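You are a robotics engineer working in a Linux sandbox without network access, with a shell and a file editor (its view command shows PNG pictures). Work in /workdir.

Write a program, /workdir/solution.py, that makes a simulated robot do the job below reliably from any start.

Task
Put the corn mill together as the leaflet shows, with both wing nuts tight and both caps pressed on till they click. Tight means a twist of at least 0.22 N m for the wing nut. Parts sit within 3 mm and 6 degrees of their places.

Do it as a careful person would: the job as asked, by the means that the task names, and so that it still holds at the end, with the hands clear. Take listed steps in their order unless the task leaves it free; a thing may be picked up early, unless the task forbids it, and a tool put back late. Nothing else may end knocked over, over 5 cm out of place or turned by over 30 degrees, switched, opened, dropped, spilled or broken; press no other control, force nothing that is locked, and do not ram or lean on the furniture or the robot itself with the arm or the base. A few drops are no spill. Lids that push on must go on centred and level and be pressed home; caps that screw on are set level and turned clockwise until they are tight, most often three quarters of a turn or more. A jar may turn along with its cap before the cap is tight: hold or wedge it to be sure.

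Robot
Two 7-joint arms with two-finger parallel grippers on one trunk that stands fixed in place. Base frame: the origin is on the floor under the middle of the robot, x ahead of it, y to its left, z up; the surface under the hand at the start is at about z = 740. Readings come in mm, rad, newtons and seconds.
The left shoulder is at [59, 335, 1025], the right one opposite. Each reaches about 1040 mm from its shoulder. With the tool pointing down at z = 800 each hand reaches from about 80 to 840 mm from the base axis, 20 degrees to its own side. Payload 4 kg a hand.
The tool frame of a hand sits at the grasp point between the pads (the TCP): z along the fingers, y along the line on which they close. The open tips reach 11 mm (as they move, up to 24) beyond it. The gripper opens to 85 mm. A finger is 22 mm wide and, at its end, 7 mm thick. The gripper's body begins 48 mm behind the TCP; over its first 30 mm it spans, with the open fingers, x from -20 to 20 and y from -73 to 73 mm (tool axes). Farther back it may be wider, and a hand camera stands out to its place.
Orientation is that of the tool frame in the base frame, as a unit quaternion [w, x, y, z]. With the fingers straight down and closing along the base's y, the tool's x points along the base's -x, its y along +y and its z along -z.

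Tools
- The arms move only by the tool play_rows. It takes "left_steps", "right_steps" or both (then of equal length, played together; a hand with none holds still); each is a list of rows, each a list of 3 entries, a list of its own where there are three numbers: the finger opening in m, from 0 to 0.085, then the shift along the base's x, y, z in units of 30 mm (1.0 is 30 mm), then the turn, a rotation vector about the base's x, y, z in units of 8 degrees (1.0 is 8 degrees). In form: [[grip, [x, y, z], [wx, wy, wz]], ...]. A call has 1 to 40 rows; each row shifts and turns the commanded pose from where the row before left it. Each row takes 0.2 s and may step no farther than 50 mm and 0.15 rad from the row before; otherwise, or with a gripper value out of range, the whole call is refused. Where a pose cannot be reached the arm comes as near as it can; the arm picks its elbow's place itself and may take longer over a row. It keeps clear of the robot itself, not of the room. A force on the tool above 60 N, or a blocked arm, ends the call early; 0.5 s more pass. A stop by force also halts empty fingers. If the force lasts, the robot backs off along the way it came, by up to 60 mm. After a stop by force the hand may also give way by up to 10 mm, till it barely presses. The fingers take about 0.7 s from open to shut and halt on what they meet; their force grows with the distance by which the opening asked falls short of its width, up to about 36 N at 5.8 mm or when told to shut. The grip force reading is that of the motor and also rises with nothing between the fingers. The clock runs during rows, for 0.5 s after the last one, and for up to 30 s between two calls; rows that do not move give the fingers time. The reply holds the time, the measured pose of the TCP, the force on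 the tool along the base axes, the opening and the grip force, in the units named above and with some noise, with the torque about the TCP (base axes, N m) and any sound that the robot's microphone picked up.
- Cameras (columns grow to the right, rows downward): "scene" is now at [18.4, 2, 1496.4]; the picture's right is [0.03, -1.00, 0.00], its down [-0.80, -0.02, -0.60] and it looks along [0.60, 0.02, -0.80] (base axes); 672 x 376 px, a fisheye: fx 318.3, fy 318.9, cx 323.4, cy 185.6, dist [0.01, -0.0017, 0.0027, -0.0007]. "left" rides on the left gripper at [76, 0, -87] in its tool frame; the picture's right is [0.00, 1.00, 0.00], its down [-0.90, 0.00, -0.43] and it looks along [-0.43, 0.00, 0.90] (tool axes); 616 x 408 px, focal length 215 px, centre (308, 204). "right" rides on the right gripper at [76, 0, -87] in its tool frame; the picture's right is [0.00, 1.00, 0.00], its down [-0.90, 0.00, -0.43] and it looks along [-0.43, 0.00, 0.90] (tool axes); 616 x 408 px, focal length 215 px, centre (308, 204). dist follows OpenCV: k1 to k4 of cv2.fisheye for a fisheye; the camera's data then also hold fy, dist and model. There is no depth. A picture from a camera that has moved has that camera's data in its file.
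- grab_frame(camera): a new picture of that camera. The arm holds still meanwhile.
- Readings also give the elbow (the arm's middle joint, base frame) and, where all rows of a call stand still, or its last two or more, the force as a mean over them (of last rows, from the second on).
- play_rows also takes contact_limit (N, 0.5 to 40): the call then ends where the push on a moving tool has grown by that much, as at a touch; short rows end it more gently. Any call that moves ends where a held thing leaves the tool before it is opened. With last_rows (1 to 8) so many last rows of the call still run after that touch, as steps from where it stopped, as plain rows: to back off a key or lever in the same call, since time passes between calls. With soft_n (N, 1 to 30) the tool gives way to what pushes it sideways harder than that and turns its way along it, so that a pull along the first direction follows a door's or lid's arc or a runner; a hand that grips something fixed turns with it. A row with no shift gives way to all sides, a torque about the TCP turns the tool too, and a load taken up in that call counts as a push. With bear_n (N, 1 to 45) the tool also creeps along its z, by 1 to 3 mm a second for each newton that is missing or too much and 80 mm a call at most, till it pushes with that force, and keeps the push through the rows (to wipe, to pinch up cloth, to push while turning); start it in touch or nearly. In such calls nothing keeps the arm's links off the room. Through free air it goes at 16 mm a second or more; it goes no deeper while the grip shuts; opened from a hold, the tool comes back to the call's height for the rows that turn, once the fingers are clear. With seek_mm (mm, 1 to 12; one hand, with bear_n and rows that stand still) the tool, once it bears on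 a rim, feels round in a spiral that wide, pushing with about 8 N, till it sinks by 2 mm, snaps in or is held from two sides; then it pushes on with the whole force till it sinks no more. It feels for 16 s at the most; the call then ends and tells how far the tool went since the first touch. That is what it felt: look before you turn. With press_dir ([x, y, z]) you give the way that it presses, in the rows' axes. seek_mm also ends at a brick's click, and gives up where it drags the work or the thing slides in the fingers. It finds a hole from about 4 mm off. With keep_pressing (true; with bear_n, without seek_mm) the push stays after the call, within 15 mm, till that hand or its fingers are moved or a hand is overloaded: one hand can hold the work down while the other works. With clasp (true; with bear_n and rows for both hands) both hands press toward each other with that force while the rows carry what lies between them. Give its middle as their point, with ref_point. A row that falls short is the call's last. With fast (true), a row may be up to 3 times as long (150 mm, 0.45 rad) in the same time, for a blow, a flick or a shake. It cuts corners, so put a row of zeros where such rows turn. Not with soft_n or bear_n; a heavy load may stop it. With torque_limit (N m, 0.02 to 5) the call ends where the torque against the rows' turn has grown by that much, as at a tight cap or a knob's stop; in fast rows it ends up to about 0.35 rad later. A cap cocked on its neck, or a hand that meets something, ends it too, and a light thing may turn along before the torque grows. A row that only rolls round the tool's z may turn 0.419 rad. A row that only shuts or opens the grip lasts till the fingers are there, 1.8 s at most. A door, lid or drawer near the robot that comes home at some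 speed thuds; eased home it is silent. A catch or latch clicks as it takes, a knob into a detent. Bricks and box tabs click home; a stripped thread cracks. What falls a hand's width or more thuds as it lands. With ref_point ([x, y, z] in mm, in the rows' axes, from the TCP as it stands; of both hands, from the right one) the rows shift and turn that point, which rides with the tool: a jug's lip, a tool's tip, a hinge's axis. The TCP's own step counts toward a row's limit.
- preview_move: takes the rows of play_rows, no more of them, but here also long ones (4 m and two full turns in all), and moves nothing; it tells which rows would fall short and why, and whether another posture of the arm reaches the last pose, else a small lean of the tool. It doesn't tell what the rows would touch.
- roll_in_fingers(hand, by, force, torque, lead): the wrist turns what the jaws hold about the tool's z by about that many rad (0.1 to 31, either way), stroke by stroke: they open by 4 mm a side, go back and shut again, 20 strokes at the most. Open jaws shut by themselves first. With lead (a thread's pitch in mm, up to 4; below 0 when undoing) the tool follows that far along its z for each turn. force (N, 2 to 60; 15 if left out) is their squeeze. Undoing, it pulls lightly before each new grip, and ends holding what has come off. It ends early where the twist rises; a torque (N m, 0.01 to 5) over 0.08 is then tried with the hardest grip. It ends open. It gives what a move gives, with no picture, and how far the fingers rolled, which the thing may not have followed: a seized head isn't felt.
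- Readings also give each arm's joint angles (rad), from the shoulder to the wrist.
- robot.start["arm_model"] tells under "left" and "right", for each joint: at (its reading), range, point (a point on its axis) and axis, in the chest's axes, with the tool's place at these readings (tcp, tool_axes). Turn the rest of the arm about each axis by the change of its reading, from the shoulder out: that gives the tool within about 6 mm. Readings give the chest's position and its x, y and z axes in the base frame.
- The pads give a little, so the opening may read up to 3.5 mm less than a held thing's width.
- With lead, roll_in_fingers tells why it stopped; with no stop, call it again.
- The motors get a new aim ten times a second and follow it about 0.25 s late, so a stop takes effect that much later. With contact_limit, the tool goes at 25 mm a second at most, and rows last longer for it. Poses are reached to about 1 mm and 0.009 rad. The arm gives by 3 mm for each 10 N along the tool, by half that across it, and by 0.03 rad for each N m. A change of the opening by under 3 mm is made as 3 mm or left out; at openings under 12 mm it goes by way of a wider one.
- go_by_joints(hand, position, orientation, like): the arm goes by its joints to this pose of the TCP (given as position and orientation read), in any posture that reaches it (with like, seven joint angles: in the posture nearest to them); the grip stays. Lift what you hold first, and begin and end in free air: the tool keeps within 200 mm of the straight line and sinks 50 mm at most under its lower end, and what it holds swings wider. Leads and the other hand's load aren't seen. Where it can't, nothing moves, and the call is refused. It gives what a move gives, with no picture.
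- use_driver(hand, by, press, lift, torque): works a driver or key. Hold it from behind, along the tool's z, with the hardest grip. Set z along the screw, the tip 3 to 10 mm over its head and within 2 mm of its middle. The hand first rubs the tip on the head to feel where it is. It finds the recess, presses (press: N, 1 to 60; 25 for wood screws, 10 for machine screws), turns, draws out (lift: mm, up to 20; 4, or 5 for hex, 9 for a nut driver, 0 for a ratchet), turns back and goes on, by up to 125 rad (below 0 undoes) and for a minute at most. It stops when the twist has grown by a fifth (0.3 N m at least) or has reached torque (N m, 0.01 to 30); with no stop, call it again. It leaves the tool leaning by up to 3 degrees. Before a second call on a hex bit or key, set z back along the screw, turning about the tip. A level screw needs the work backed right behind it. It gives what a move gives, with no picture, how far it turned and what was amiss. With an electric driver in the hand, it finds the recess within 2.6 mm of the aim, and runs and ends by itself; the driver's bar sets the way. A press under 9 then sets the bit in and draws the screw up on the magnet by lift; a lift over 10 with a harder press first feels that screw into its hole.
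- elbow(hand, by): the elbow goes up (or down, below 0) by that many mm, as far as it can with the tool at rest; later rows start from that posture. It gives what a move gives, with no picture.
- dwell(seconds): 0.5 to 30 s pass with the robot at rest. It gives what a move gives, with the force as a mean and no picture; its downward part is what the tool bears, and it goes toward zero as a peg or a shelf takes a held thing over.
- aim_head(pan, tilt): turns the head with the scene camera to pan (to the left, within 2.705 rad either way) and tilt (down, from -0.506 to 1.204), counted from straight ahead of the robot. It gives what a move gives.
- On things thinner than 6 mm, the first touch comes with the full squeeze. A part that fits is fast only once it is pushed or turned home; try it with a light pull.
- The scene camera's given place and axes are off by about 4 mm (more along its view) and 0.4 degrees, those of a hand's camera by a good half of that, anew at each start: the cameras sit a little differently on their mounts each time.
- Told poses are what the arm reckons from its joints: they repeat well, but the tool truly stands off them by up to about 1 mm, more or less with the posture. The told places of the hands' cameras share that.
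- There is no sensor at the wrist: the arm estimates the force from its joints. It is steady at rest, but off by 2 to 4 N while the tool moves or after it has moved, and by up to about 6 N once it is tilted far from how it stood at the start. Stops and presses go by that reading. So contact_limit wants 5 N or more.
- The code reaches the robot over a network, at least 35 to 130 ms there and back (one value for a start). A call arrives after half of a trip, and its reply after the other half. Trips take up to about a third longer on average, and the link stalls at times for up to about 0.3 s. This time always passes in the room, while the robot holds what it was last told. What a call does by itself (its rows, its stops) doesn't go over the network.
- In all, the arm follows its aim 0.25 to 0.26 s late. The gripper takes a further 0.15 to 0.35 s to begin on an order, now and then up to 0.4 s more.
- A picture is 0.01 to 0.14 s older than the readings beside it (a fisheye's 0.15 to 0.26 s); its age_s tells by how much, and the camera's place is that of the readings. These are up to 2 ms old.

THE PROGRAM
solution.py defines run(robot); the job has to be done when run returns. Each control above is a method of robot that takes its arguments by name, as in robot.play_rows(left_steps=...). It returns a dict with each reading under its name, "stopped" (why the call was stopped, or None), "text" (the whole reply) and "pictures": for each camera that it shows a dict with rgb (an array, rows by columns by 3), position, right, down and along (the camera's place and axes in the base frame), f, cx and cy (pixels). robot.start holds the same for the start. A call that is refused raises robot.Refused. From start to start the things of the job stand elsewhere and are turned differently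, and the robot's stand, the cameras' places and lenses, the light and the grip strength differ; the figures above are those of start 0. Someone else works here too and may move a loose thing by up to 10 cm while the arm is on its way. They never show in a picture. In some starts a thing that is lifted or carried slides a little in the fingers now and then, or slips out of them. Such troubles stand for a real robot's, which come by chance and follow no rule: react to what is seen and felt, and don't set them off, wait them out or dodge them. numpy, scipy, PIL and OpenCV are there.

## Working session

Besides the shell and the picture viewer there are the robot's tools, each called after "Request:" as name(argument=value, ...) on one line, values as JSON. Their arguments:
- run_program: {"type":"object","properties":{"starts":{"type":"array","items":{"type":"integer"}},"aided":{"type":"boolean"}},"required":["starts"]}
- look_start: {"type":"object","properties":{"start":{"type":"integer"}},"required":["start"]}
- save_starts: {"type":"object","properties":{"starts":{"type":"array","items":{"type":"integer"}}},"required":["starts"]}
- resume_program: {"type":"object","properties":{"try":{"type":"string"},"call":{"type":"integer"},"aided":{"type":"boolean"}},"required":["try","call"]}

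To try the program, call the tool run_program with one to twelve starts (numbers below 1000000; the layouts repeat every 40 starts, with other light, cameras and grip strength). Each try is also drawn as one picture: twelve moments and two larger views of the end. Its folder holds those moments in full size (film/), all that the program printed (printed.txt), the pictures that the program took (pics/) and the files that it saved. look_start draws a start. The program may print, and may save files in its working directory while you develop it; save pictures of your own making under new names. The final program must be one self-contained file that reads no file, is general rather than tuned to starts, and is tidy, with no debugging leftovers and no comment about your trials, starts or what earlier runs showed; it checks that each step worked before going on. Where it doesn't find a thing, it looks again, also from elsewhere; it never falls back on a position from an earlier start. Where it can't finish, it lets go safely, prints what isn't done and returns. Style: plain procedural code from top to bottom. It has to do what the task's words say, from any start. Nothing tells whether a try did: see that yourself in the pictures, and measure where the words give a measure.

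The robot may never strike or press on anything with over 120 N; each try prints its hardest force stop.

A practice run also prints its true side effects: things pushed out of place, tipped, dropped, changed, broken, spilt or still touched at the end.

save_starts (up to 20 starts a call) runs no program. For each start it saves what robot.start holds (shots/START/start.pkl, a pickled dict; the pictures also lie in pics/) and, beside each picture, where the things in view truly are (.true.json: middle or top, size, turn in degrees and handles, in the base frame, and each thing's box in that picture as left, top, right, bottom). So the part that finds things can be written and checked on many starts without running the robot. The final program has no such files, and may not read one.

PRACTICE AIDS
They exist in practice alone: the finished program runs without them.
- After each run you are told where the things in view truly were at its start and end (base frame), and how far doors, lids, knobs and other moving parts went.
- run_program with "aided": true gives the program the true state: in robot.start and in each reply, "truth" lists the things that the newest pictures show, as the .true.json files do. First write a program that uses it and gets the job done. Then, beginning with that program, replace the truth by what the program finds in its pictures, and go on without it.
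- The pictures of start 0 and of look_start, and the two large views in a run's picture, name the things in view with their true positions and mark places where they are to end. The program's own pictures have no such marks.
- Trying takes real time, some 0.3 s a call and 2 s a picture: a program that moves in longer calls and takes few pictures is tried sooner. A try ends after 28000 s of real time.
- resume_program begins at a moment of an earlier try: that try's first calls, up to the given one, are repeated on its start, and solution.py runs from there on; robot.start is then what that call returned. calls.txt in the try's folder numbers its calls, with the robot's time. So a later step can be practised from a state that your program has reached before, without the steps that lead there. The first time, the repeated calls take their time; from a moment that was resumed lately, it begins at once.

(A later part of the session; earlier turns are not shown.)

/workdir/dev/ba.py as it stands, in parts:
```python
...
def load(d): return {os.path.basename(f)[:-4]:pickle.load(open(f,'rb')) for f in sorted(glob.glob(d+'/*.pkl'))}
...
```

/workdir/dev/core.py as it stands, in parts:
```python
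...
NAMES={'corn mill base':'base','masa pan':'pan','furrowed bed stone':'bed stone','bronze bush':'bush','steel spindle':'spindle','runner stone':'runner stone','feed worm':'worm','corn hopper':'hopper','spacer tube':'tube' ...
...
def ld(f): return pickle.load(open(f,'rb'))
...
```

```bash
cd /workdir/dev; export OMP_NUM_THREADS=1; python3 -c "
import pickle,numpy as np
np.set_printoptions(precision=3,suppress=True,linewidth=160)
d=pickle.load(open('/workdir/shots/1/start.pkl','rb'))
for h in ('left','right'):
    for k,v in d['arm_model'][h].items(): print(h,k,np.array(v).tolist())
"; for s in 2 3 4 8 0 13; do echo == $s; cat ../runs/021_start$s/printed.txt | cut -c1-260 | head -14; done
```

```text
left at [-0.07575, 0.56147, -0.71279, 1.39365, 0.36809, 1.32191, 2.48954]
left range [[-3.05433, 3.05433], [-2.19911, 2.19911], [-3.05433, 3.05433], [0.03491, 2.53073], [-3.05433, 3.05433], [-2.04204, 2.04204], [-3.05433, 3.05433]]
left point [[60.0, 330.0, -128.4], [59.6, 335.4, 0.0], [170.8, 350.2, 178.1], [279.4, 353.6, 358.4], [436.9, 226.1, 309.0], [518.4, 163.8, 282.8], [518.2, 163.9, 115.4]]
left axis [[0.0, 0.0, -1.0], [-0.0757, 0.9971, 0.0], [0.5309, 0.0403, 0.8465], [0.4947, 0.7962, -0.3482], [0.7708, -0.5871, -0.2474], [0.6061, 0.7954, 0.0005], [-0.0006, 0.0011, -1.0]]
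left slides [False, False, False, False, False, False, False]
left tcp [518.1, 164.0, -26.7]
left tool_axes [[-1.0, -0.001, 0.0006], [-0.001, 1.0, 0.0011], [-0.0006, 0.0011, -1.0]]
right at [-0.795, 0.48433, -1.36572, 1.47637, 0.47316, 1.5591, 2.59024]
right range [[-3.05433, 3.05433], [-2.19911, 2.19911], [-3.05433, 3.05433], [0.03491, 2.53073], [-3.05433, 3.05433], [-2.04204, 2.04204], [-3.05433, 3.05433]]
right point [[60.0, -330.0, -128.4], [56.2, -333.8, 0.0], [120.2, -408.2, 186.2], [185.9, -473.2, 375.3], [360.6, -359.3, 375.9], [450.7, -303.8, 374.7], [450.7, -303.5, 207.3]]
right axis [[0.0, 0.0, 1.0], [0.7138, 0.7003, 0.0], [-0.3261, 0.3324, -0.885], [-0.4615, 0.761, 0.4559], [-0.8521, -0.5232, 0.0109], [-0.5233, 0.8522, 0.0003], [-0.0005, -0.0007, 1.0]]
right slides [False, False, False, False, False, False, False]
right tcp [450.8, -303.4, 65.2]
right tool_axes [[-1.0, 0.0007, -0.0005], [0.0007, 1.0, 0.0007], [0.0005, 0.0007, -1.0]]
== 2
runner stone: the runner stone slipped out of the fingers
   travel short left [-24.6   5.3  59.6] [ 0.  -0.   0.5] [0.679, 1.178, -0.956, 0.73, 0.773, 1.347, 0.506] [ 37.   7.  69. -45.]
   travel short left [-23.7   5.5  60.3] [0.  0.2 0.5] [0.677, 1.176, -0.955, 0.731, 0.773, 1.346, 0.506] [ 37.   7.  69. -45.]
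   travel short left [ -38.  -492.  -115.1] [ 0.  -0.  -0.7] [0.7, 1.243, -0.941, 0.611, 0.782, 1.368, 0.559] [209.   3.  65. -85.]
   travel short left [ -37.9 -491.9 -115. ] [-0.   0.  -0.6] [0.7, 1.243, -0.941, 0.613, 0.782, 1.367, 0.559] [209.   3.  65. -85.]
wing nut: the hand did not get over the mill
   travel short left [ 74.5 -12.8 -20.9] [-0.1  0.1 -0.4] [0.698, 1.243, -0.949, 0.614, 0.791, 1.367, 0.555] [ 80.   8.  65. -38.]
   travel short left [ 74.5 -12.8 -21.1] [-0.1 -0.  -0.3] [0.698, 1.243, -0.949, 0.614, 0.791, 1.367, 0.555] [ 80.   8.  65. -38.]
   travel short left [ -38.4 -492.3 -115. ] [-0.2  0.  -1.1] [0.703, 1.236, -0.916, 0.614, 0.756, 1.363, 0.572] [208.   3.  65. -87.]
   travel short left [ -38.1 -492.3 -114.9] [ 0.  -0.  -1.2] [0.702, 1.236, -0.916, 0.616, 0.756, 1.363, 0.572] [208.   3.  65. -87.]
wing nut: the hand did not get over the mill
   travel short left [ 74.6 -10.3 -16.9] [  -4.8  -30.5 -176.5] [0.698, 1.232, -0.922, 0.623, 0.761, 1.361, 0.569] [ 80.   8.  64. 143.]
   travel short left [ 74.6 -10.3 -17.1] [  -4.8  -30.5 -176.5] [0.698, 1.234, -0.922, 0.623, 0.761, 1.36, 0.569] [ 80.   8.  64. 143.]
   travel short left [ 0.7  0.9 43. ] [  0.5  26.2 162.3] [0.833, 1.129, -0.354, 0.644, 0.267, 1.269, 0.429] [ 38.   7.  69. 135.]
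== 3
   travel short right [ -51.6 -159.7   73.6] [   1.5    0.7 -157.6] [0.251, 0.956, -0.269, 0.382, -0.031, 2.046, -0.813] [ 73.  28.  69. 130.]
   travel short right [ -63.9 -157.6   73.8] [   2.6    1.2 -168.1] [0.255, 0.948, -0.403, 0.415, 0.113, 2.053, -0.681] [ 73.  28.  69. 130.]
spindle: the hand did not get over the mill
   travel short right [-128.6   13.   133.7] [  1.    2.1 -75.7] [0.253, 0.904, -0.34, 0.445, 0.049, 2.047, -0.71] [  57.    6.   77. -102.]
   travel short right [ -62.  -150.1   -6.9] [   2.7    2.2 -174.1] [0.239, 0.951, -0.38, 0.677, 0.113, 1.805, -0.572] [ 75.  29.  69. 130.]
   travel short left [-84.8 -15.7  -1.3] [   1.6   -0.2 -178.4] [0.764, 1.058, 0.464, 0.435, -0.002, 2.044, 0.871] [135.  15.  57. 114.]
   travel short left [-85.9 -14.7  -0.2] [   0.8   -0.9 -178.6] [0.759, 1.052, 0.459, 0.44, -0.007, 2.046, 0.876] [135.  15.  57. 114.]
worm: the hand did not get over the mill
wing nut: no hand can bring the wing nut to its place
wing nut: no hand can bring the wing nut to its place
wing nut: no hand can bring the wing nut to its place
ring the {step.kind} to its place')
<run_path>.Trouble: no hand can bring the wing nut to its place

== 4
   travel short right [-204.    44.8    0.3] [ -0.8  -2.1 159.1] [0.969, 1.037, -0.419, 0.447, -0.021, 2.047, -0.822] [148.  44.  65. 100.]
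   travel short right [-203.6   43.1   -1.3] [ -0.8  -2.1 158.2] [0.97, 1.038, -0.417, 0.449, -0.016, 2.051, -0.805] [148.  44.  65. 100.]
runner stone: the hand did not get over the mill
   travel short right [   3.8 -268.2  175.9] [   0.     2.  -100.9] [0.956, 1.038, -0.52, 0.429, 0.054, 2.051, -0.899] [  46.    2.   48. -148.]
   travel short left [  95.5 -432.5  -41.8] [-14.2 -27.  -44.7] [0.251, 0.766, -0.215, 0.827, -0.031, 2.049, -0.375] [180.  10.  86. -77.]
   travel short left [  95.4 -432.6  -39.6] [-14.2 -27.  -44.7] [0.253, 0.766, -0.213, 0.819, -0.031, 2.058, -0.377] [180.  10.  86. -77.]
worm: the worm does not go down
   travel short right [ 2.3 -0.1  4.1] [-0.5 -0.   0.1] [1.534, 0.714, 0.394, 1.798, 0.485, 0.515, 1.52] [262.  64.  49.  59.]
   travel short right [ 77.5 -73.   90.1] [-0.   0.5 13.1] [1.377, 0.686, 0.155, 1.157, 0.436, 1.133, 1.801] [118.  48.  62.  92.]
   travel short right [ 77.7 -73.   90.2] [-0.   0.4 13.2] [1.375, 0.686, 0.154, 1.157, 0.435, 1.133, 1.801] [118.  48.  62.  92.]
   travel short right [  99.7 -144.9  150.2] [-0.   0.4 13.2] [1.375, 0.686, 0.154, 1.157, 0.435, 1.133, 1.801] [62. 46. 66. 94.]
   travel short right [  99.6 -144.9  150.2] [-0.   0.4 13.2] [1.375, 0.686, 0.154, 1.157, 0.435, 1.133, 1.801] [62. 46. 66. 94.]
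   travel short right [ 48.  -99.4 107. ] [ -0.3   0.2 118.2] [0.85, 0.97, -1.255, 1.065, 1.428, 1.705, 1.438] [  78.   15.   60. -111.]
   travel short right [ 47.9 -99.4 107.3] [ -0.3   0.2 118.2] [0.85, 0.97, -1.255, 1.065, 1.428, 1.705, 1.438] [  78.   15.   60. -111.]
== 8
   travel short left [ 0.8  1.7 96.5] [-0.5 -0.   0.2] [1.066, 0.812, 0.251, 0.937, -0.178, 1.419, -0.909] [101.  15.  68.  67.]
   travel short left [ 0.   0.6 94.3] [-0.   0.2  0.1] [1.068, 0.806, 0.25, 0.955, -0.18, 1.398, -0.908] [101.  15.  68.  67.]
wing nut: the wing nut could not be picked up
wing nut: the wing nut could not be picked up
wing nut: the wing nut could not be picked up
(f'the {step.kind} could not be picked up')
<run_path>.Trouble: the wing nut could not be picked up

== 0
   travel short left [-32.3  32.2 216.8] [-2.9  8.3 21.6] [-0.194, 0.668, -0.082, 0.794, 0.049, 2.051, -0.012] [90.  1. 96. 26.]
   travel short left [-31.2  31.  217.5] [-3.2  8.7 20.8] [-0.195, 0.663, -0.08, 0.798, 0.04, 2.044, -0.026] [90.  1. 96. 26.]
   travel short left [  6.4 -32.  278.9] [-3.2  8.6 20.8] [-0.201, 0.665, -0.077, 0.792, 0.035, 2.049, -0.037] [121.   5.  86.  20.]
   travel short left [  5.9 -30.6 279.5] [-3.4  8.6 19.5] [-0.223, 0.665, -0.119, 0.791, 0.049, 2.049, -0.068] [121.   5.  86.  20.]
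runner stone: the runner stone slipped out of the fingers
washer: the washer could not be picked up
washer: the washer could not be picked up
washer: the washer could not be picked up
le(f'the {step.kind} could not be picked up')
<run_path>.Trouble: the washer could not be picked up

== 13
   travel short left [-36.  148.4   1.3] [   0.7   -0.4 -101.4] [0.449, 0.869, 0.051, 0.747, 0.281, 1.93, 0.696] [158.  45.  64. -99.]
worm: the worm sits badly in the fingers
worm: the worm does not go down
rouble('a wing nut binds before it is down')
<run_path>.Trouble: a wing nut binds before it is down
```

```bash
cd /workdir/dev; for s in 0 2 3 4 5 7 8 9 13 19; do echo == $s; grep -h -E "^mount left|   plan" ../runs/021_start$s/log.txt | sed -E 's/   plan //; s/^mount left.*</base </' | uniq | tr '\n' ';' | sed 's/[()]//g' | cut -c1-1300; echo; done
```

```text
== 0
base <671.3 62.5 750.0 yaw -86.1 tilt 0.0>;pan 3.687 left 63.91 0 1 23.2;bed stone 1.962 left 228.9 0 0 46;bush 5.017 left 168.9 -10 0 30;spindle 3.772 right 180 -20 0 26.9;runner stone 5.633 left 195 30 0 75;runner stone 5.138 left 285 30 0 75;runner stone 5.23 left 195 30 0 75;worm 5.787 left 288.9 -30 0 42;hopper 8.032 left 258.9 30 -1 24.5;tube 6.185 right 258.9 -30 0 38;tube 4.705 right 228.9 -20 0 38;bridge 3.915 left 0 -10 0 52;bush 4.182 left 348.9 10 0 42;washer 7.335 left 183.9 -10 0 24;washer 12.33 left 183.9 -10 0 24;washer 5.028 right 183.9 10 0 36;washer 9.628 right 183.9 10 0 36;washer 14.63 right 183.9 10 0 36;washer 19.63 right 183.9 10 0 36;washer 19.85 right 183.9 10 0 36;washer 24.87 right 183.9 10 0 36;washer 29.75 right 183.9 10 0 36;washer 34.76 right 183.9 10 0 36;washer 39.76 right 183.9 10 0 36;washer 44.77 right 183.9 10 0 36;washer 49.76 right 183.9 10 0 36;washer 54.76 right 183.9 10 0 36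;

== 2
base <519.1 126.4 750.0 yaw -85.1 tilt 0.0>;pan 3.701 left 64.76 0 1 23.2;bed stone 1.988 left 244.8 0 0 46;bush 2.695 right 109.8 0 0 42;spindle 1.929 right 90 10 0 26.9;runner stone 5.626 left 195 30 0 75;runner stone 5.128 left 285 30 0 75;runner stone 5.231 left 195 30 0 75;worm 5.894 right 184.8 -20 0 42;hopper 7.124 right 169.8 -30 1 24.5;tube 4.84 right 259.8 -20 0 38;tube 3.879 right 349.8 0 0 38;bridge 4.079 right 180 10 0 52;bush 3.743 right 349.8 10 0 42;washer 5.131 left 184.8 0 0 36;washer 4.194 left 4.758 0 0 36;wing nut 4.909 left 0 -10 0 36.8;wing nut 4.808 left 0 -10 0 36.8;wing nut 4.795 left 180 10 0 36.8;

== 3
base <642.5 62.4 750.0 yaw -89.1 tilt 0.0>;pan 3.687 left 60.83 0 1 23.2;bed stone 1.962 left 225.8 0 0 46;bush 2.867 left 135.8 0 0 42;spindle 3.078 right 90 20 0 26.9;spindle 2.674 right 90 20 0 26.9;runner stone 5.443 left 195 30 0 75;worm 6.063 left 15.83 30 0 42;worm 6.064 left 15.83 30 0 42;hopper 7.253 left 45.83 30 1 24.5;tube 6.126 right 270.8 -30 0 38;tube 4.113 right 195.8 -10 0 38;bridge 4.151 left 0 0 0 52;bush 4.009 left 345.8 10 0 42;washer 4.731 left 0.8303 0 0 36;washer 5.131 left 0.8303 0 0 36;washer 4.401 left 180.8 -10 0 36;wing nut inf None;

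== 4
base <462.9 148.0 750.0 yaw -87.1 tilt 0.0>;pan 3.72 left 152.7 0 -1 23.2;bed stone 2.073 left 242.7 0 0 46;bush 3.154 right 137.7 -10 0 42;spindle 1.716 right 90 0 0 26.9;runner stone 5.531 right 90 30 0 75;runner stone 5.546 left 270 30 0 75;worm 6.173 right 2.7 30 0 42;worm 5.943 right 2.7 30 0 42;hopper 7.259 right 17.7 30 1 24.5;hopper 7.39 right 122.7 30 1 24.5;hopper 7.793 left 77.7 -30 -1 24.5;hopper 7.47 left 77.7 30 -1 24.5;tube 4.1 left 92.7 0 0 38;tube 3.878 left 47.7 0 0 38;bridge 3.889 left 0 10 0 52;bridge 3.887 left 0 10 0 52;bridge 3.881 left 0 10 0 52;

== 5
base <583.4 99.5 750.0 yaw -90.1 tilt 0.0>;pan 3.687 left 59.98 0 1 23.2;bed stone 1.946 left 210 0 0 46;bush 3.041 left 180 0 0 42;spindle 2.453 right 270 -10 0 26.9;runner stone 5.775 left 105 30 0 75;worm 5.408 left 14.98 20 0 42;hopper 7.145 left 59.98 30 1 24.5;tube 5.682 left 120 -20 0 38;tube 4.485 right 165 -10 0 38;bridge 4.125 left 180 0 0 52;bush 3.668 left 345 0 0 42;washer 4.731 left 180 0 0 36;washer 4.194 left 180 0 0 36;wing nut 5.713 right 180 -20 0 36.8;wing nut 4.748 left 0 10 0 36.8;crank 5.396 right 180 10 0 42;black cap 15.58 left 195 10 -1 40.8;grip 3.439 right 89.98 10 0 44;blue cap 3.983 right 105 10 0 34.4;

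== 7
base <525.5 87.4 750.0 yaw -94.2 tilt 0.0>;pan 3.687 left 55.82 0 1 23.2;bed stone 1.962 left 220.8 0 0 46;bush 2.552 left 100.8 0 0 42;spindle 1.902 left 90 -10 0 26.9;runner stone 5.37 left 285 30 0 75;worm 5.466 left 10.82 20 0 42;hopper 7.189 left 85.82 -30 -1 24.5;tube 5.024 left 265.8 20 0 38;tube 4.085 left 130.8 -10 0 38;bridge 3.183 left 0 10 0 52;bush 5.184 right 340.8 10 0 42;bush 3.317 right 250.8 0 0 42;bush 5.098 right 340.8 10 0 42;washer 5.07 right -4.176 -10 0 36;washer 4.597 right 175.8 10 0 36;wing nut 4.574 right 0 -10 0 36.8;wing nut 4.866 left 0 0 0 36.8;crank 4.368 right 0 0 0 42;black cap 3.148 right 25.82 0 0 40.8;grip 3.015 right 160.8 10 0 44;blue cap 3.774 right 250.8 0 0 34.4;blue cap 3.768 right 250.8 0 0 34.4;blue cap 3.79 right 115.8 0 0 34.4;

== 8
base <604.4 162.1 750.0 yaw -77.9 tilt 0.0>;pan 3.694 left 77.83 0 1 23.2;bed stone 1.918 left 197.8 0 0 46;bush 2.414 left 137.8 0 0 42;spindle 1.898 left 270 10 0 26.9;runner stone 5.176 left 195 30 0 75;worm 5.007 left 2.827 -20 0 42;hopper 7.671 left 62.83 -30 1 24.5;tube 5.067 left 272.8 20 0 38;tube 4.091 left 122.8 -10 0 38;bridge 3.245 left 0 10 0 52;bush 3.554 left 107.8 0 0 42;washer 4.721 left 182.8 0 0 36;washer 6.77 left 182.8 0 0 24;wing nut 6.726 left 0 -20 0 36.8;wing nut 11.69 left 0 -20 0 36.8;wing nut 16.65 left 0 -20 0 36.8;wing nut 21.7 left 0 -20 0 36.8;wing nut 26.64 left 0 -20 0 36.8;wing nut 31.67 left 0 -20 0 36.8;wing nut 36.67 left 0 -20 0 36.8;wing nut 41.7 left 0 -20 0 36.8;wing nut 46.67 left 0 -20 0 36.8;wing nut 51.67 left 0 -20 0 36.8;wing nut 56.65 left 0 -20 0 36.8;wing nut 61.67 left 0 -20 0 36.8;

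== 9
base <483.9 94.6 750.0 yaw -89.3 tilt 0.0>;pan 3.737 left 165.6 0 -1 23.2;bed stone 1.961 left 225.6 0 0 46;bush 2.69 left 150.6 10 0 42;spindle 1.716 left 90 0 0 26.9;runner stone 5.021 left 195 30 0 75;worm 5.902 left 15.58 30 0 42;worm 6.077 left 15.58 30 0 42;worm 6.102 left 15.58 30 0 42;

== 13
base <605.8 47.3 750.0 yaw -86.7 tilt 0.0>;pan 3.71 left 58.13 0 1 23.2;bed stone 1.917 left 178.1 0 0 46;bush 1.793 left 118.1 0 0 42;spindle 2.379 right 90 10 0 26.9;runner stone 5.468 left 285 30 0 75;worm 6.02 left 193.1 -30 0 42;worm 6.022 left 193.1 -30 0 42;worm 6.901 right 328.1 30 0 42;worm 6.542 right 148.1 -30 0 42;hopper 7.227 right 343.1 30 -1 24.5;tube 5.007 right 103.1 -20 0 38;tube 4.091 right 193.1 -10 0 38;bridge 3.202 right 180 10 0 52;bush 3.577 right 343.1 10 0 42;washer 5.126 left 178.1 0 0 36;washer 5.265 left 178.1 -10 0 36;wing nut 5.076 left 0 -20 0 36.8;

== 19
base <740.1 78.7 750.0 yaw -102.0 tilt 0.0>;pan 3.695 left 41.06 0 1 23.2;bed stone 3.762 left 146.1 -10 0 46;bush 2.85 left 221.1 -10 0 42;spindle 4.302 left 180 -30 0 26.9;spindle 4.736 left 180 -30 0 26.9;spindle 4.816 left 90 -30 0 26.9;spindle 4.719 left 180 -30 0 26.9;spindle 4.819 left 90 -30 0 26.9;spindle 4.861 left 90 -30 0 26.9;spindle 4.739 left 180 -30 0 26.9;spindle 4.71 left 180 -30 0 26.9;spindle 4.665 left 180 -30 0 26.9;spindle inf None;
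```

```bash
cd /workdir/dev; for st in 1 2 3 4 5; do W=190 ./st 021_start9 $st 34; done
```

```text
== step 1 bed stone call 53 t 123.6
   plan bed stone (1.961 (left 225.6 0 0 46))
   sight bed stone [23] 1.05 [0.74] <519.4 291.7 750.0> [-0.36 -0.04 0. ]
      free [-0.09 -0.02 -0.35]
   sight bed stone [23, 24] 0.99 [0.74 0.65] <519.4 291.8 750.0> [0.05 0.1 0. ]
   gripped bed stone 25 25.2 moved [ 0.26 -0.01 0. ] held [ 0.81 -0.1 48.8 ] [ 0.64 -0.13 49.19] 0.63
== step 1h bed stone call 62 t 137.7
   load 26 slide 0.32 [-0.03 -0.2 -0.2 ] [ 0.02 -0.06 -0. ] 0.56
   measured base 26 [-0.11 -0.07 0. ] <483.8 94.4 750.0 yaw -89.3> 0.79
    #66 144.7 l cont=9 [483.7 94.3 831.6] yaw -178.6 F [ 0.6 0.5 -4.8] Tz 0.12 gap 25.2 | STOP6: force
   lower 24 -> 32.8 [0.6 0.01]
    #67 145.9 l cont=9 [483.7 94.3 831.6] yaw -178.6 F [-1. -0.3 -3.9] Tz 0.1 gap 25.2 | STOP3: force
   lower 24 -> 32.8 [0.6 0.01]
    #69 149.7 l bear=8 torq=0.15 [484.4 93.9 831.3] yaw -164.9 F [ 0.9 -1.4 -2.9] Tz -0.08 gap 25.2 | STOP8: the torque grew by the amount asked
    #70 150.8 l bear=8 torq=0.15 [484.6 93.9 831.4] yaw -167.4 F [ 1.6 1. -3.6] Tz 0.08 gap 25.2 | STOP3: the torque grew by the amount asked
    #71 152.6 l bear=8 torq=0.15 [485. 93.7 831.5] yaw -178.4 F [-1. 0.5 2.4] Tz -0.15 gap 25.2 | 
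    #72 161.4 l bear=10 seek=4 [494.1 94.3 831.6] yaw -179.0 F [ 3.1 -0.1 1.6] Tz 0 gap 25.2 | went: [8.8, 0.8, 0.3]
   sought 32.8 [11.58 0.17]
    #73 162.8 l cont=9 [493.7 94.5 831.6] yaw -178.9 F [-1.8 1.9 -3.1] Tz 0.04 gap 25.2 | STOP4: force
   lower 24 -> 32.8 [10.6 0.21]
    #75 169.5 l bear=8 torq=0.15 [496.2 94.3 832. ] yaw -128.9 F [2.3 2.3 3.6] Tz -0.05 gap 25.2 | 
    #76 179 l bear=8 torq=0.15 [494.8 91.2 831.8] yaw 155.0 F [ 1.5 0.7 -3.9] Tz -0.01 gap 25.2 | STOP31: the torque grew by the amount asked
    #77 182.4 l bear=8 torq=0.15 [496.4 91.1 831.8] yaw -179.1 F [2.8 4.2 1.8] Tz 0.14 gap 25.2 | 
    #78 199.2 l bear=10 seek=4 [497.5 91.6 831.9] yaw -176.9 F [0.7 2.6 2.2] Tz 0.21 gap 25.2 | went: [1.1, 0.3, -0.1]
   sought 33.1 [14.59 -2.6 ]
    #79 200.6 l cont=9 [496.5 91.6 831.7] yaw -177.7 F [-0.6 0.8 -4. ] Tz 0.06 gap 25.2 | STOP4: force
   lower 24 -> 32.9 [13.4 -2.69]
    #81 206.5 l bear=8 torq=0.15 [498.8 91.8 832.3] yaw -127.7 F [1.5 1.5 3.3] Tz -0.08 gap 25.2 | 
    #82 211.3 l bear=8 torq=0.15 [497.1 91.8 832.1] yaw -166.7 F [ 0.1 0.5 -4.4] Tz -0.03 gap 25.2 | STOP17: the torque grew by the amount asked
    #83 213.9 l bear=8 torq=0.15 [496.2 89.9 831.8] yaw -177.4 F [-2. -1.3 4.1] Tz -0.02 gap 25.2 | 
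    #84 230.7 l bear=10 seek=4 [496.6 89.5 831.8] yaw -177.1 F [3.8 0.6 1. ] Tz -0.01 gap 25.2 | went: [0.4, -0.4, 0.0]
   sought 33 [14.37 -4.59]
    #85 232.1 l cont=9 [495.4 89.3 832.1] yaw -178.7 F [ 0.1 -0.6 -1.5] Tz 0.05 gap 25.2 | STOP4: force
   lower 24 -> 33.3 [12.3 -4.99]
== step 2 bush call 116 t 298.2
   plan bush (2.69 (left 150.6 10 0 42))
   sight bush [38] 1.07 [0.71] <372.8 178.3 750.0> [-0.43 -0.02 0. ]
      free [-0.13 0.1 -0.25]
   sight bush [38, 39] 1.11 [0.7 0.76] <372.7 178.4 750.0> [-0.14 0.06 0. ]
   gripped bush 40 22 moved [0.69 0.65 0. ] held [ 3.97 -0.96 37.78] [ 3.34 -0.96 38.58] 0.57
== step 2h bush call 125 t 310.4
   load 41 slide 0.8 [-0.49 0.31 -0.41] [-0.03 -1.12 -0. ] 0.73
   measured base 41 [0.56 0.29 0. ] <484.4 94.3 750.0 yaw -89.2> 0.69
   measured bed stone 41 [-0.18 -0.4 0. ] <0.2 -0.5 24.0 yaw 93.0> 0.64
    #129 316.8 l cont=9 [484.4 91.2 838. ] yaw 116.4 F [ 1. 1.2 -1.4] Tz 0.24 gap 22 | STOP8: force
   lower 50 -> 50.1 [ 0.23 -0.14]
   measured base 43 [ 0.07 -0.03 0. ] <484.4 94.3 750.0 yaw -89.3> 0.67
   measured bed stone 43 [-0.16 0.12 0. ] <0.1 -0.7 24.0 yaw 93.0> 0.66
   measured bush 43 [-0.43 0.06 0. ] <0.1 -0.9 50.0 yaw 54.8> 0.78
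== step 3 spindle call 134 t 320.4
   plan spindle (1.716 (left 90 0 0 26.9))
   sight spindle [44] 1.04 [0.42] <535.8 -75.1 750.0 yaw 2.0> [-0.07 0.07 0. ]
      free [-0.05 -0.11 0.42]
   sight spindle [44, 45] 1.15 [0.42 0.51] <535.7 -75.1 750.0 yaw 1.7> [-0.11 -0.05 0. ]
   gripped spindle 46 7.2 moved [0.4 0.13 0. ] held [ -0.22 -0.21 137.6 ] [ -0.93 -0.12 137.98] 0.51
== step 3h spindle call 143 t 332.5
   load 47 slide 0.42 [-0.22 -0.24 -0.26] [ 0.05 -0.05 0.07] 0.4
   measured base 47 [-0.48 0.28 0. ] <484.0 94.6 750.0 yaw -89.3> 0.7
   measured bush 47 [0.47 0.19 0. ] <-0.1 -0.5 50.0 yaw 54.8> 0.73
   lower 48 -> 47.6 [0.11 0.09]
   measured base 49 [ 0.06 -0.31 0. ] <484.0 94.3 750.0 yaw -89.3> 0.76
   measured bush 49 [-0.13 0.32 0. ] <-0.4 -0.6 50.0 yaw 54.8> 0.64
   measured spindle 49 [-0.35 0.46 -0. ] <-0.3 -0.7 48.0 yaw 90.1 tilt 0.1> 0.52
== step 4 runner stone call 152 t 344.2
   plan runner stone (5.021 (left 195 30 0 75))
   sight runner stone [50] 1.13 [0.73] <325.4 466.4 750.0 yaw 9.9> [-0.22 -0.02 0. ]
      free [-0.46 -0.04 -0.5 ]
   sight runner stone [50, 51] 1.11 [0.73 0.71] <325.4 466.4 750.0 yaw 10.0> [-0.06 0.07 0. ]
   gripped runner stone 52 54 moved [-0.39 -0.09 0. ] held [17.68 -0.38 45.44] [17.58 -0.41 46.01] 0.68
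== step 4h runner stone call 161 t 359.3
   load 53 slide 0.66 [ 0.45 0.2 -0.26] [0.02 0.24 0.13] 0.52
   measured base 53 [-0.25 -0.09 0. ] <483.8 94.2 750.0 yaw -89.2> 0.79
   measured spindle 53 [ 1.64 -0.14 -0.01] <-0.3 -0.7 48.0 yaw 91.4 tilt 0.6> 0.46
    #166 376.6 l cont=9 [492.4 95.9 846.8] yaw -163.2 F [ 1.6 1.2 -3.5] Tz 0.23 gap 54 | STOP12: force
   lower 48 -> 48.6 [ 2.22 -0.36]
   measured base 55 [ 0.1 -0.38 0. ] <483.9 93.8 750.0 yaw -89.6> 0.71
   measured spindle 55 [-1.53 -1. 0. ] <-0.3 -0.7 48.0 yaw 91.8 tilt 0.4> 0.3
   measured runner stone 55 [ 2.25 -0.36 0. ] <0.0 1.6 48.0 yaw 92.4> 0.56
== step 5 worm call 171 t 381.2
   plan worm (5.902 (left 15.58 30 0 42))
   sight worm [56] 1.09 [0.76] <374.1 73.1 750.0> [-0.09 -0.45 0. ]
      free [-0.21 -0.17 0.23]
   sight worm [56, 57] 1.06 [0.76 0.72] <374.1 72.9 750.0> [-0.02 -0.24 0. ]
   gripped worm 58 21.6 moved [-0.2 -0.37 0. ] held [ 9.56 -0.52 34.2 ] [ 9.58 -0.53 34.05] 0.51
== step 5h worm call 180 t 400.8
   load 59 slide 0.56 [-0.38 0.11 0.37] [ 0.06 -0.24 0. ] 0.6
   measured base 59 [0.07 0.33 0. ] <484.0 94.1 750.0 yaw -89.4> 0.73
   measured spindle 59 [ 1.62 -0.64 -0.01] <-0.3 -0.7 48.0 yaw 92.4 tilt 0.9> 0.13
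    #185 413.1 l cont=9 [491.5 98.9 976.1] yaw -131.6 F [ 0.8 -0.4 0.6] Tz 0.18 gap 21.6 | STOP5: force
   lower 88 -> 191.7 [ 1.67 -1.44]
    #186 414.5 l cont=9 [490.9 98.7 976.2] yaw -131.7 F [ 2.9 1.2 -0.7] Tz 0.07 gap 21.6 | STOP4: force
   lower 88 -> 191.8 [ 1.07 -1.64]
    #188 431.8 l bear=10 seek=4 [491.9 99.1 975.8] yaw -131.4 F [ 0.3 -0.1 6.6] Tz 0.07 gap 21.6 | went: [0.1, 0.9, 0.0]
   sought 191.4 [ 0.97 -0.06]
    #189 433.1 l cont=9 [492.3 98.8 975.8] yaw -131.4 F [1.6 1.8 0.6] Tz 0.12 gap 21.6 | STOP4: force
   lower 88 -> 191.4 [ 2.47 -1.54]
    #191 450.5 l bear=10 seek=4 [492.1 100.4 975.8] yaw -131.4 F [1.8 1.7 6.6] Tz 0.08 gap 21.6 | went: [-0.1, 1.6, 0.0]
   sought 191.4 [1.13 1.15]
    #192 451.9 l cont=9 [492.3 100.4 975.8] yaw -131.4 F [-0.1 2.7 0.6] Tz 0.27 gap 21.6 | STOP4: force
   lower 88 -> 191.4 [2.47 0.06]
    #194 469.3 l bear=10 seek=4 [492.2 100.9 975.8] yaw -131.1 F [0.6 2.3 6. ] Tz 0.23 gap 21.6 | went: [0.0, 0.8, 0.0]
   sought 191.4 [1.42 1.58]
    #195 470.6 l cont=9 [492.4 99.9 976.1] yaw -131.1 F [1.2 1.7 0.8] Tz 0.05 gap 21.6 | STOP4: force
   lower 88 -> 191.7 [ 2.57 -0.44]
    #197 488 l bear=10 seek=4 [492.3 101.2 975.6] yaw -131.1 F [0.2 0.9 4.4] Tz -0.02 gap 21.6 | went: [0.6, 0.6, 0.0]
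   sought 191.2 [1.49 1.94]
TROUBLE the worm does not go down
   plan worm (6.077 (left 15.58 30 0 42))
   sight worm [65] 1.07 [0.75] <374.3 73.1 750.0> [0.4 0.57 0. ]
      free [-0.48 -0.41 0.59]
   sight worm [65, 66] 1.02 [0.75 0.69] <374.3 72.9 750.0> [ 0.01 -0.21 0. ]
   gripped worm 67 21.6 moved [ 0.97 -0.4 0. ] held [ 8.41 -0.06 34.51] [ 8.44 -0.1 34.22] 0.54
```

```bash
cd /workdir/dev; export OMP_NUM_THREADS=1; cat > tr.py <<'E'
# tr.py RUN n0 n1 kind... : truth of kinds (in the base's frame if near) over the views
from core import *
d=sorted(glob.glob('/workdir/runs/*'+sys.argv[1]))[-1]
last=None
for n in range(int(sys.argv[2]),int(sys.argv[3])+1):
    r=ld(f'{d}/v{n:03d}.pkl');T=r['truth'] or []
    s=' | '.join('%s %s yaw %s z %s%s'%(NAMES.get(t['name'],t['name']),t['centre'],t['yaw'],t['foot_top_z'],' tilt %s'%t['tilt'] if t.get('tilt') else '') for t in T if any(NAMES.get(t['name'],t['name']).startswith(k) for k in sys.argv[4:]))
    if s!=last: print(n,s)
    last=s
E
python3 -c "
from core import *
r=ld('/workdir/runs/021_start9/v055.pkl')
for t in r['truth']:
    if 'spindle' in t['name'] or 'runner' in t['name']: print(t)
"; python3 tr.py 021_start9 26 66 base bed spindle runner; python3 vw.py 021_start9 54 55 59 60
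```

```text
{'name': 'steel spindle', 'centre': [488.0, 93.0, 870.0], 'size': [12.0, 12.0, 144.0], 'yaw': -89.0, 'tilt': 4, 'foot_top_z': [798.0, 942.0]}
{'name': 'runner stone', 'centre': [485.0, 94.0, 817.0], 'size': [100.0, 100.0, 38.0], 'yaw': 2.0, 'tilt': 0, 'foot_top_z': [798.0, 836.0]}
26 base [483.0, 94.0, 832.0] yaw -89.0 z [750.0, 915.0] | bed stone [483.0, 94.0, 822.0] yaw -133.0 z [802.0, 841.0] | spindle [535.0, -75.0, 822.0] yaw -89.0 z [750.0, 894.0] | runner stone [325.0, 466.0, 769.0] yaw 10.0 z [750.0, 788.0]
27 base [483.0, 94.0, 832.0] yaw -89.0 z [750.0, 915.0] | bed stone [484.0, 94.0, 802.0] yaw -133.0 z [783.0, 821.0] | spindle [535.0, -75.0, 822.0] yaw -89.0 z [750.0, 894.0] | runner stone [325.0, 466.0, 769.0] yaw 10.0 z [750.0, 788.0]
28 base [483.0, 94.0, 832.0] yaw -89.0 z [750.0, 915.0] | bed stone [493.0, 94.0, 802.0] yaw -134.0 z [779.0, 826.0] tilt 4 | spindle [535.0, -75.0, 822.0] yaw -89.0 z [750.0, 894.0] | runner stone [325.0, 466.0, 769.0] yaw 10.0 z [750.0, 788.0]
29 base [483.0, 94.0, 832.0] yaw -89.0 z [750.0, 915.0] | bed stone [496.0, 91.0, 802.0] yaw -133.0 z [778.0, 826.0] tilt 4 | spindle [535.0, -75.0, 822.0] yaw -89.0 z [750.0, 894.0] | runner stone [325.0, 466.0, 769.0] yaw 10.0 z [750.0, 788.0]
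30 base [483.0, 94.0, 832.0] yaw -89.0 z [750.0, 915.0] | bed stone [495.0, 89.0, 803.0] yaw -134.0 z [780.0, 825.0] tilt 3 | spindle [535.0, -75.0, 822.0] yaw -89.0 z [750.0, 894.0] | runner stone [325.0, 466.0, 769.0] yaw 10.0 z [750.0, 788.0]
31 base [483.0, 94.0, 832.0] yaw -89.0 z [750.0, 915.0] | bed stone [498.0, 88.0, 802.0] yaw -133.0 z [778.0, 827.0] tilt 4 | spindle [535.0, -75.0, 822.0] yaw -89.0 z [750.0, 894.0] | runner stone [325.0, 466.0, 769.0] yaw 10.0 z [750.0, 788.0]
32 base [483.0, 94.0, 832.0] yaw -89.0 z [750.0, 915.0] | bed stone [519.0, 291.0, 769.0] yaw -89.0 z [750.0, 788.0] | spindle [535.0, -75.0, 822.0] yaw -89.0 z [750.0, 894.0] | runner stone [325.0, 466.0, 769.0] yaw 10.0 z [750.0, 788.0]
35 base [483.0, 94.0, 832.0] yaw -89.0 z [750.0, 915.0] | bed stone [483.0, 94.0, 821.0] yaw -134.0 z [802.0, 841.0] | spindle [535.0, -75.0, 822.0] yaw -89.0 z [750.0, 894.0] | runner stone [325.0, 466.0, 769.0] yaw 10.0 z [750.0, 788.0]
36 base [483.0, 94.0, 832.0] yaw -89.0 z [750.0, 915.0] | bed stone [484.0, 94.0, 802.0] yaw -134.0 z [783.0, 821.0] | spindle [535.0, -75.0, 822.0] yaw -89.0 z [750.0, 894.0] | runner stone [325.0, 466.0, 769.0] yaw 10.0 z [750.0, 788.0]
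37 base [483.0, 94.0, 832.0] yaw -89.0 z [750.0, 915.0] | bed stone [483.0, 94.0, 793.0] yaw -87.0 z [774.0, 812.0] | spindle [535.0, -75.0, 822.0] yaw -89.0 z [750.0, 894.0] | runner stone [325.0, 466.0, 769.0] yaw 10.0 z [750.0, 788.0]
46 base [483.0, 94.0, 832.0] yaw -89.0 z [750.0, 915.0] | bed stone [483.0, 94.0, 793.0] yaw -87.0 z [774.0, 812.0] | spindle [536.0, -75.0, 822.0] yaw -89.0 z [750.0, 894.0] | runner stone [325.0, 466.0, 769.0] yaw 10.0 z [750.0, 788.0]
47 base [483.0, 94.0, 832.0] yaw -89.0 z [750.0, 915.0] | bed stone [483.0, 94.0, 793.0] yaw -87.0 z [774.0, 812.0] | spindle [484.0, 94.0, 912.0] yaw -90.0 z [840.0, 984.0] | runner stone [325.0, 466.0, 769.0] yaw 10.0 z [750.0, 788.0]
48 base [483.0, 94.0, 832.0] yaw -89.0 z [750.0, 915.0] | bed stone [483.0, 94.0, 793.0] yaw -87.0 z [774.0, 812.0] | spindle [483.0, 94.0, 870.0] yaw -90.0 z [798.0, 942.0] | runner stone [325.0, 466.0, 769.0] yaw 10.0 z [750.0, 788.0]
53 base [483.0, 94.0, 832.0] yaw -89.0 z [750.0, 915.0] | bed stone [483.0, 94.0, 793.0] yaw -87.0 z [774.0, 812.0] | spindle [483.0, 94.0, 870.0] yaw -90.0 z [798.0, 942.0] | runner stone [484.0, 94.0, 981.0] yaw 1.0 z [962.0, 1000.0]
54 base [483.0, 94.0, 832.0] yaw -89.0 z [750.0, 915.0] | bed stone [483.0, 94.0, 793.0] yaw -87.0 z [774.0, 812.0] | spindle [488.0, 94.0, 870.0] yaw -89.0 z [798.0, 942.0] tilt 4 | runner stone [485.0, 94.0, 818.0] yaw 2.0 z [799.0, 837.0]
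55 base [483.0, 94.0, 832.0] yaw -89.0 z [750.0, 915.0] | bed stone [483.0, 94.0, 793.0] yaw -87.0 z [774.0, 812.0] | spindle [488.0, 93.0, 870.0] yaw -89.0 z [798.0, 942.0] tilt 4 | runner stone [485.0, 94.0, 817.0] yaw 2.0 z [798.0, 836.0]
60 base [483.0, 94.0, 832.0] yaw -89.0 z [750.0, 915.0] | bed stone [483.0, 94.0, 793.0] yaw -87.0 z [774.0, 812.0] | spindle [487.0, 94.0, 870.0] yaw -88.0 z [798.0, 942.0] tilt 3 | runner stone [485.0, 94.0, 817.0] yaw 2.0 z [798.0, 836.0]
61 base [483.0, 94.0, 832.0] yaw -89.0 z [750.0, 915.0] | bed stone [483.0, 94.0, 793.0] yaw -87.0 z [774.0, 812.0] | spindle [488.0, 94.0, 870.0] yaw -89.0 z [798.0, 942.0] tilt 4 | runner stone [486.0, 93.0, 817.0] yaw 1.0 z [798.0, 836.0]
62 base [483.0, 94.0, 832.0] yaw -89.0 z [750.0, 915.0] | bed stone [483.0, 94.0, 793.0] yaw -87.0 z [774.0, 812.0] | spindle [488.0, 94.0, 870.0] yaw -89.0 z [798.0, 942.0] tilt 4 | runner stone [485.0, 94.0, 817.0] yaw 1.0 z [798.0, 836.0]
63 base [483.0, 94.0, 832.0] yaw -89.0 z [750.0, 915.0] | bed stone [483.0, 94.0, 793.0] yaw -87.0 z [774.0, 812.0] | spindle [487.0, 94.0, 870.0] yaw -90.0 z [798.0, 942.0] tilt 3 | runner stone [485.0, 94.0, 817.0] yaw 0.0 z [798.0, 836.0]
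64 base [483.0, 94.0, 832.0] yaw -89.0 z [750.0, 915.0] | bed stone [483.0, 94.0, 793.0] yaw -87.0 z [774.0, 812.0] | spindle [488.0, 94.0, 870.0] yaw -90.0 z [798.0, 942.0] tilt 4 | runner stone [485.0, 94.0, 817.0] yaw 0.0 z [798.0, 836.0]
65 base [483.0, 94.0, 832.0] yaw -89.0 z [750.0, 915.0] | bed stone [483.0, 94.0, 793.0] yaw -87.0 z [774.0, 812.0] | spindle [487.0, 94.0, 870.0] yaw -90.0 z [798.0, 942.0] tilt 3 | runner stone [485.0, 94.0, 817.0] yaw 0.0 z [798.0, 836.0]
```

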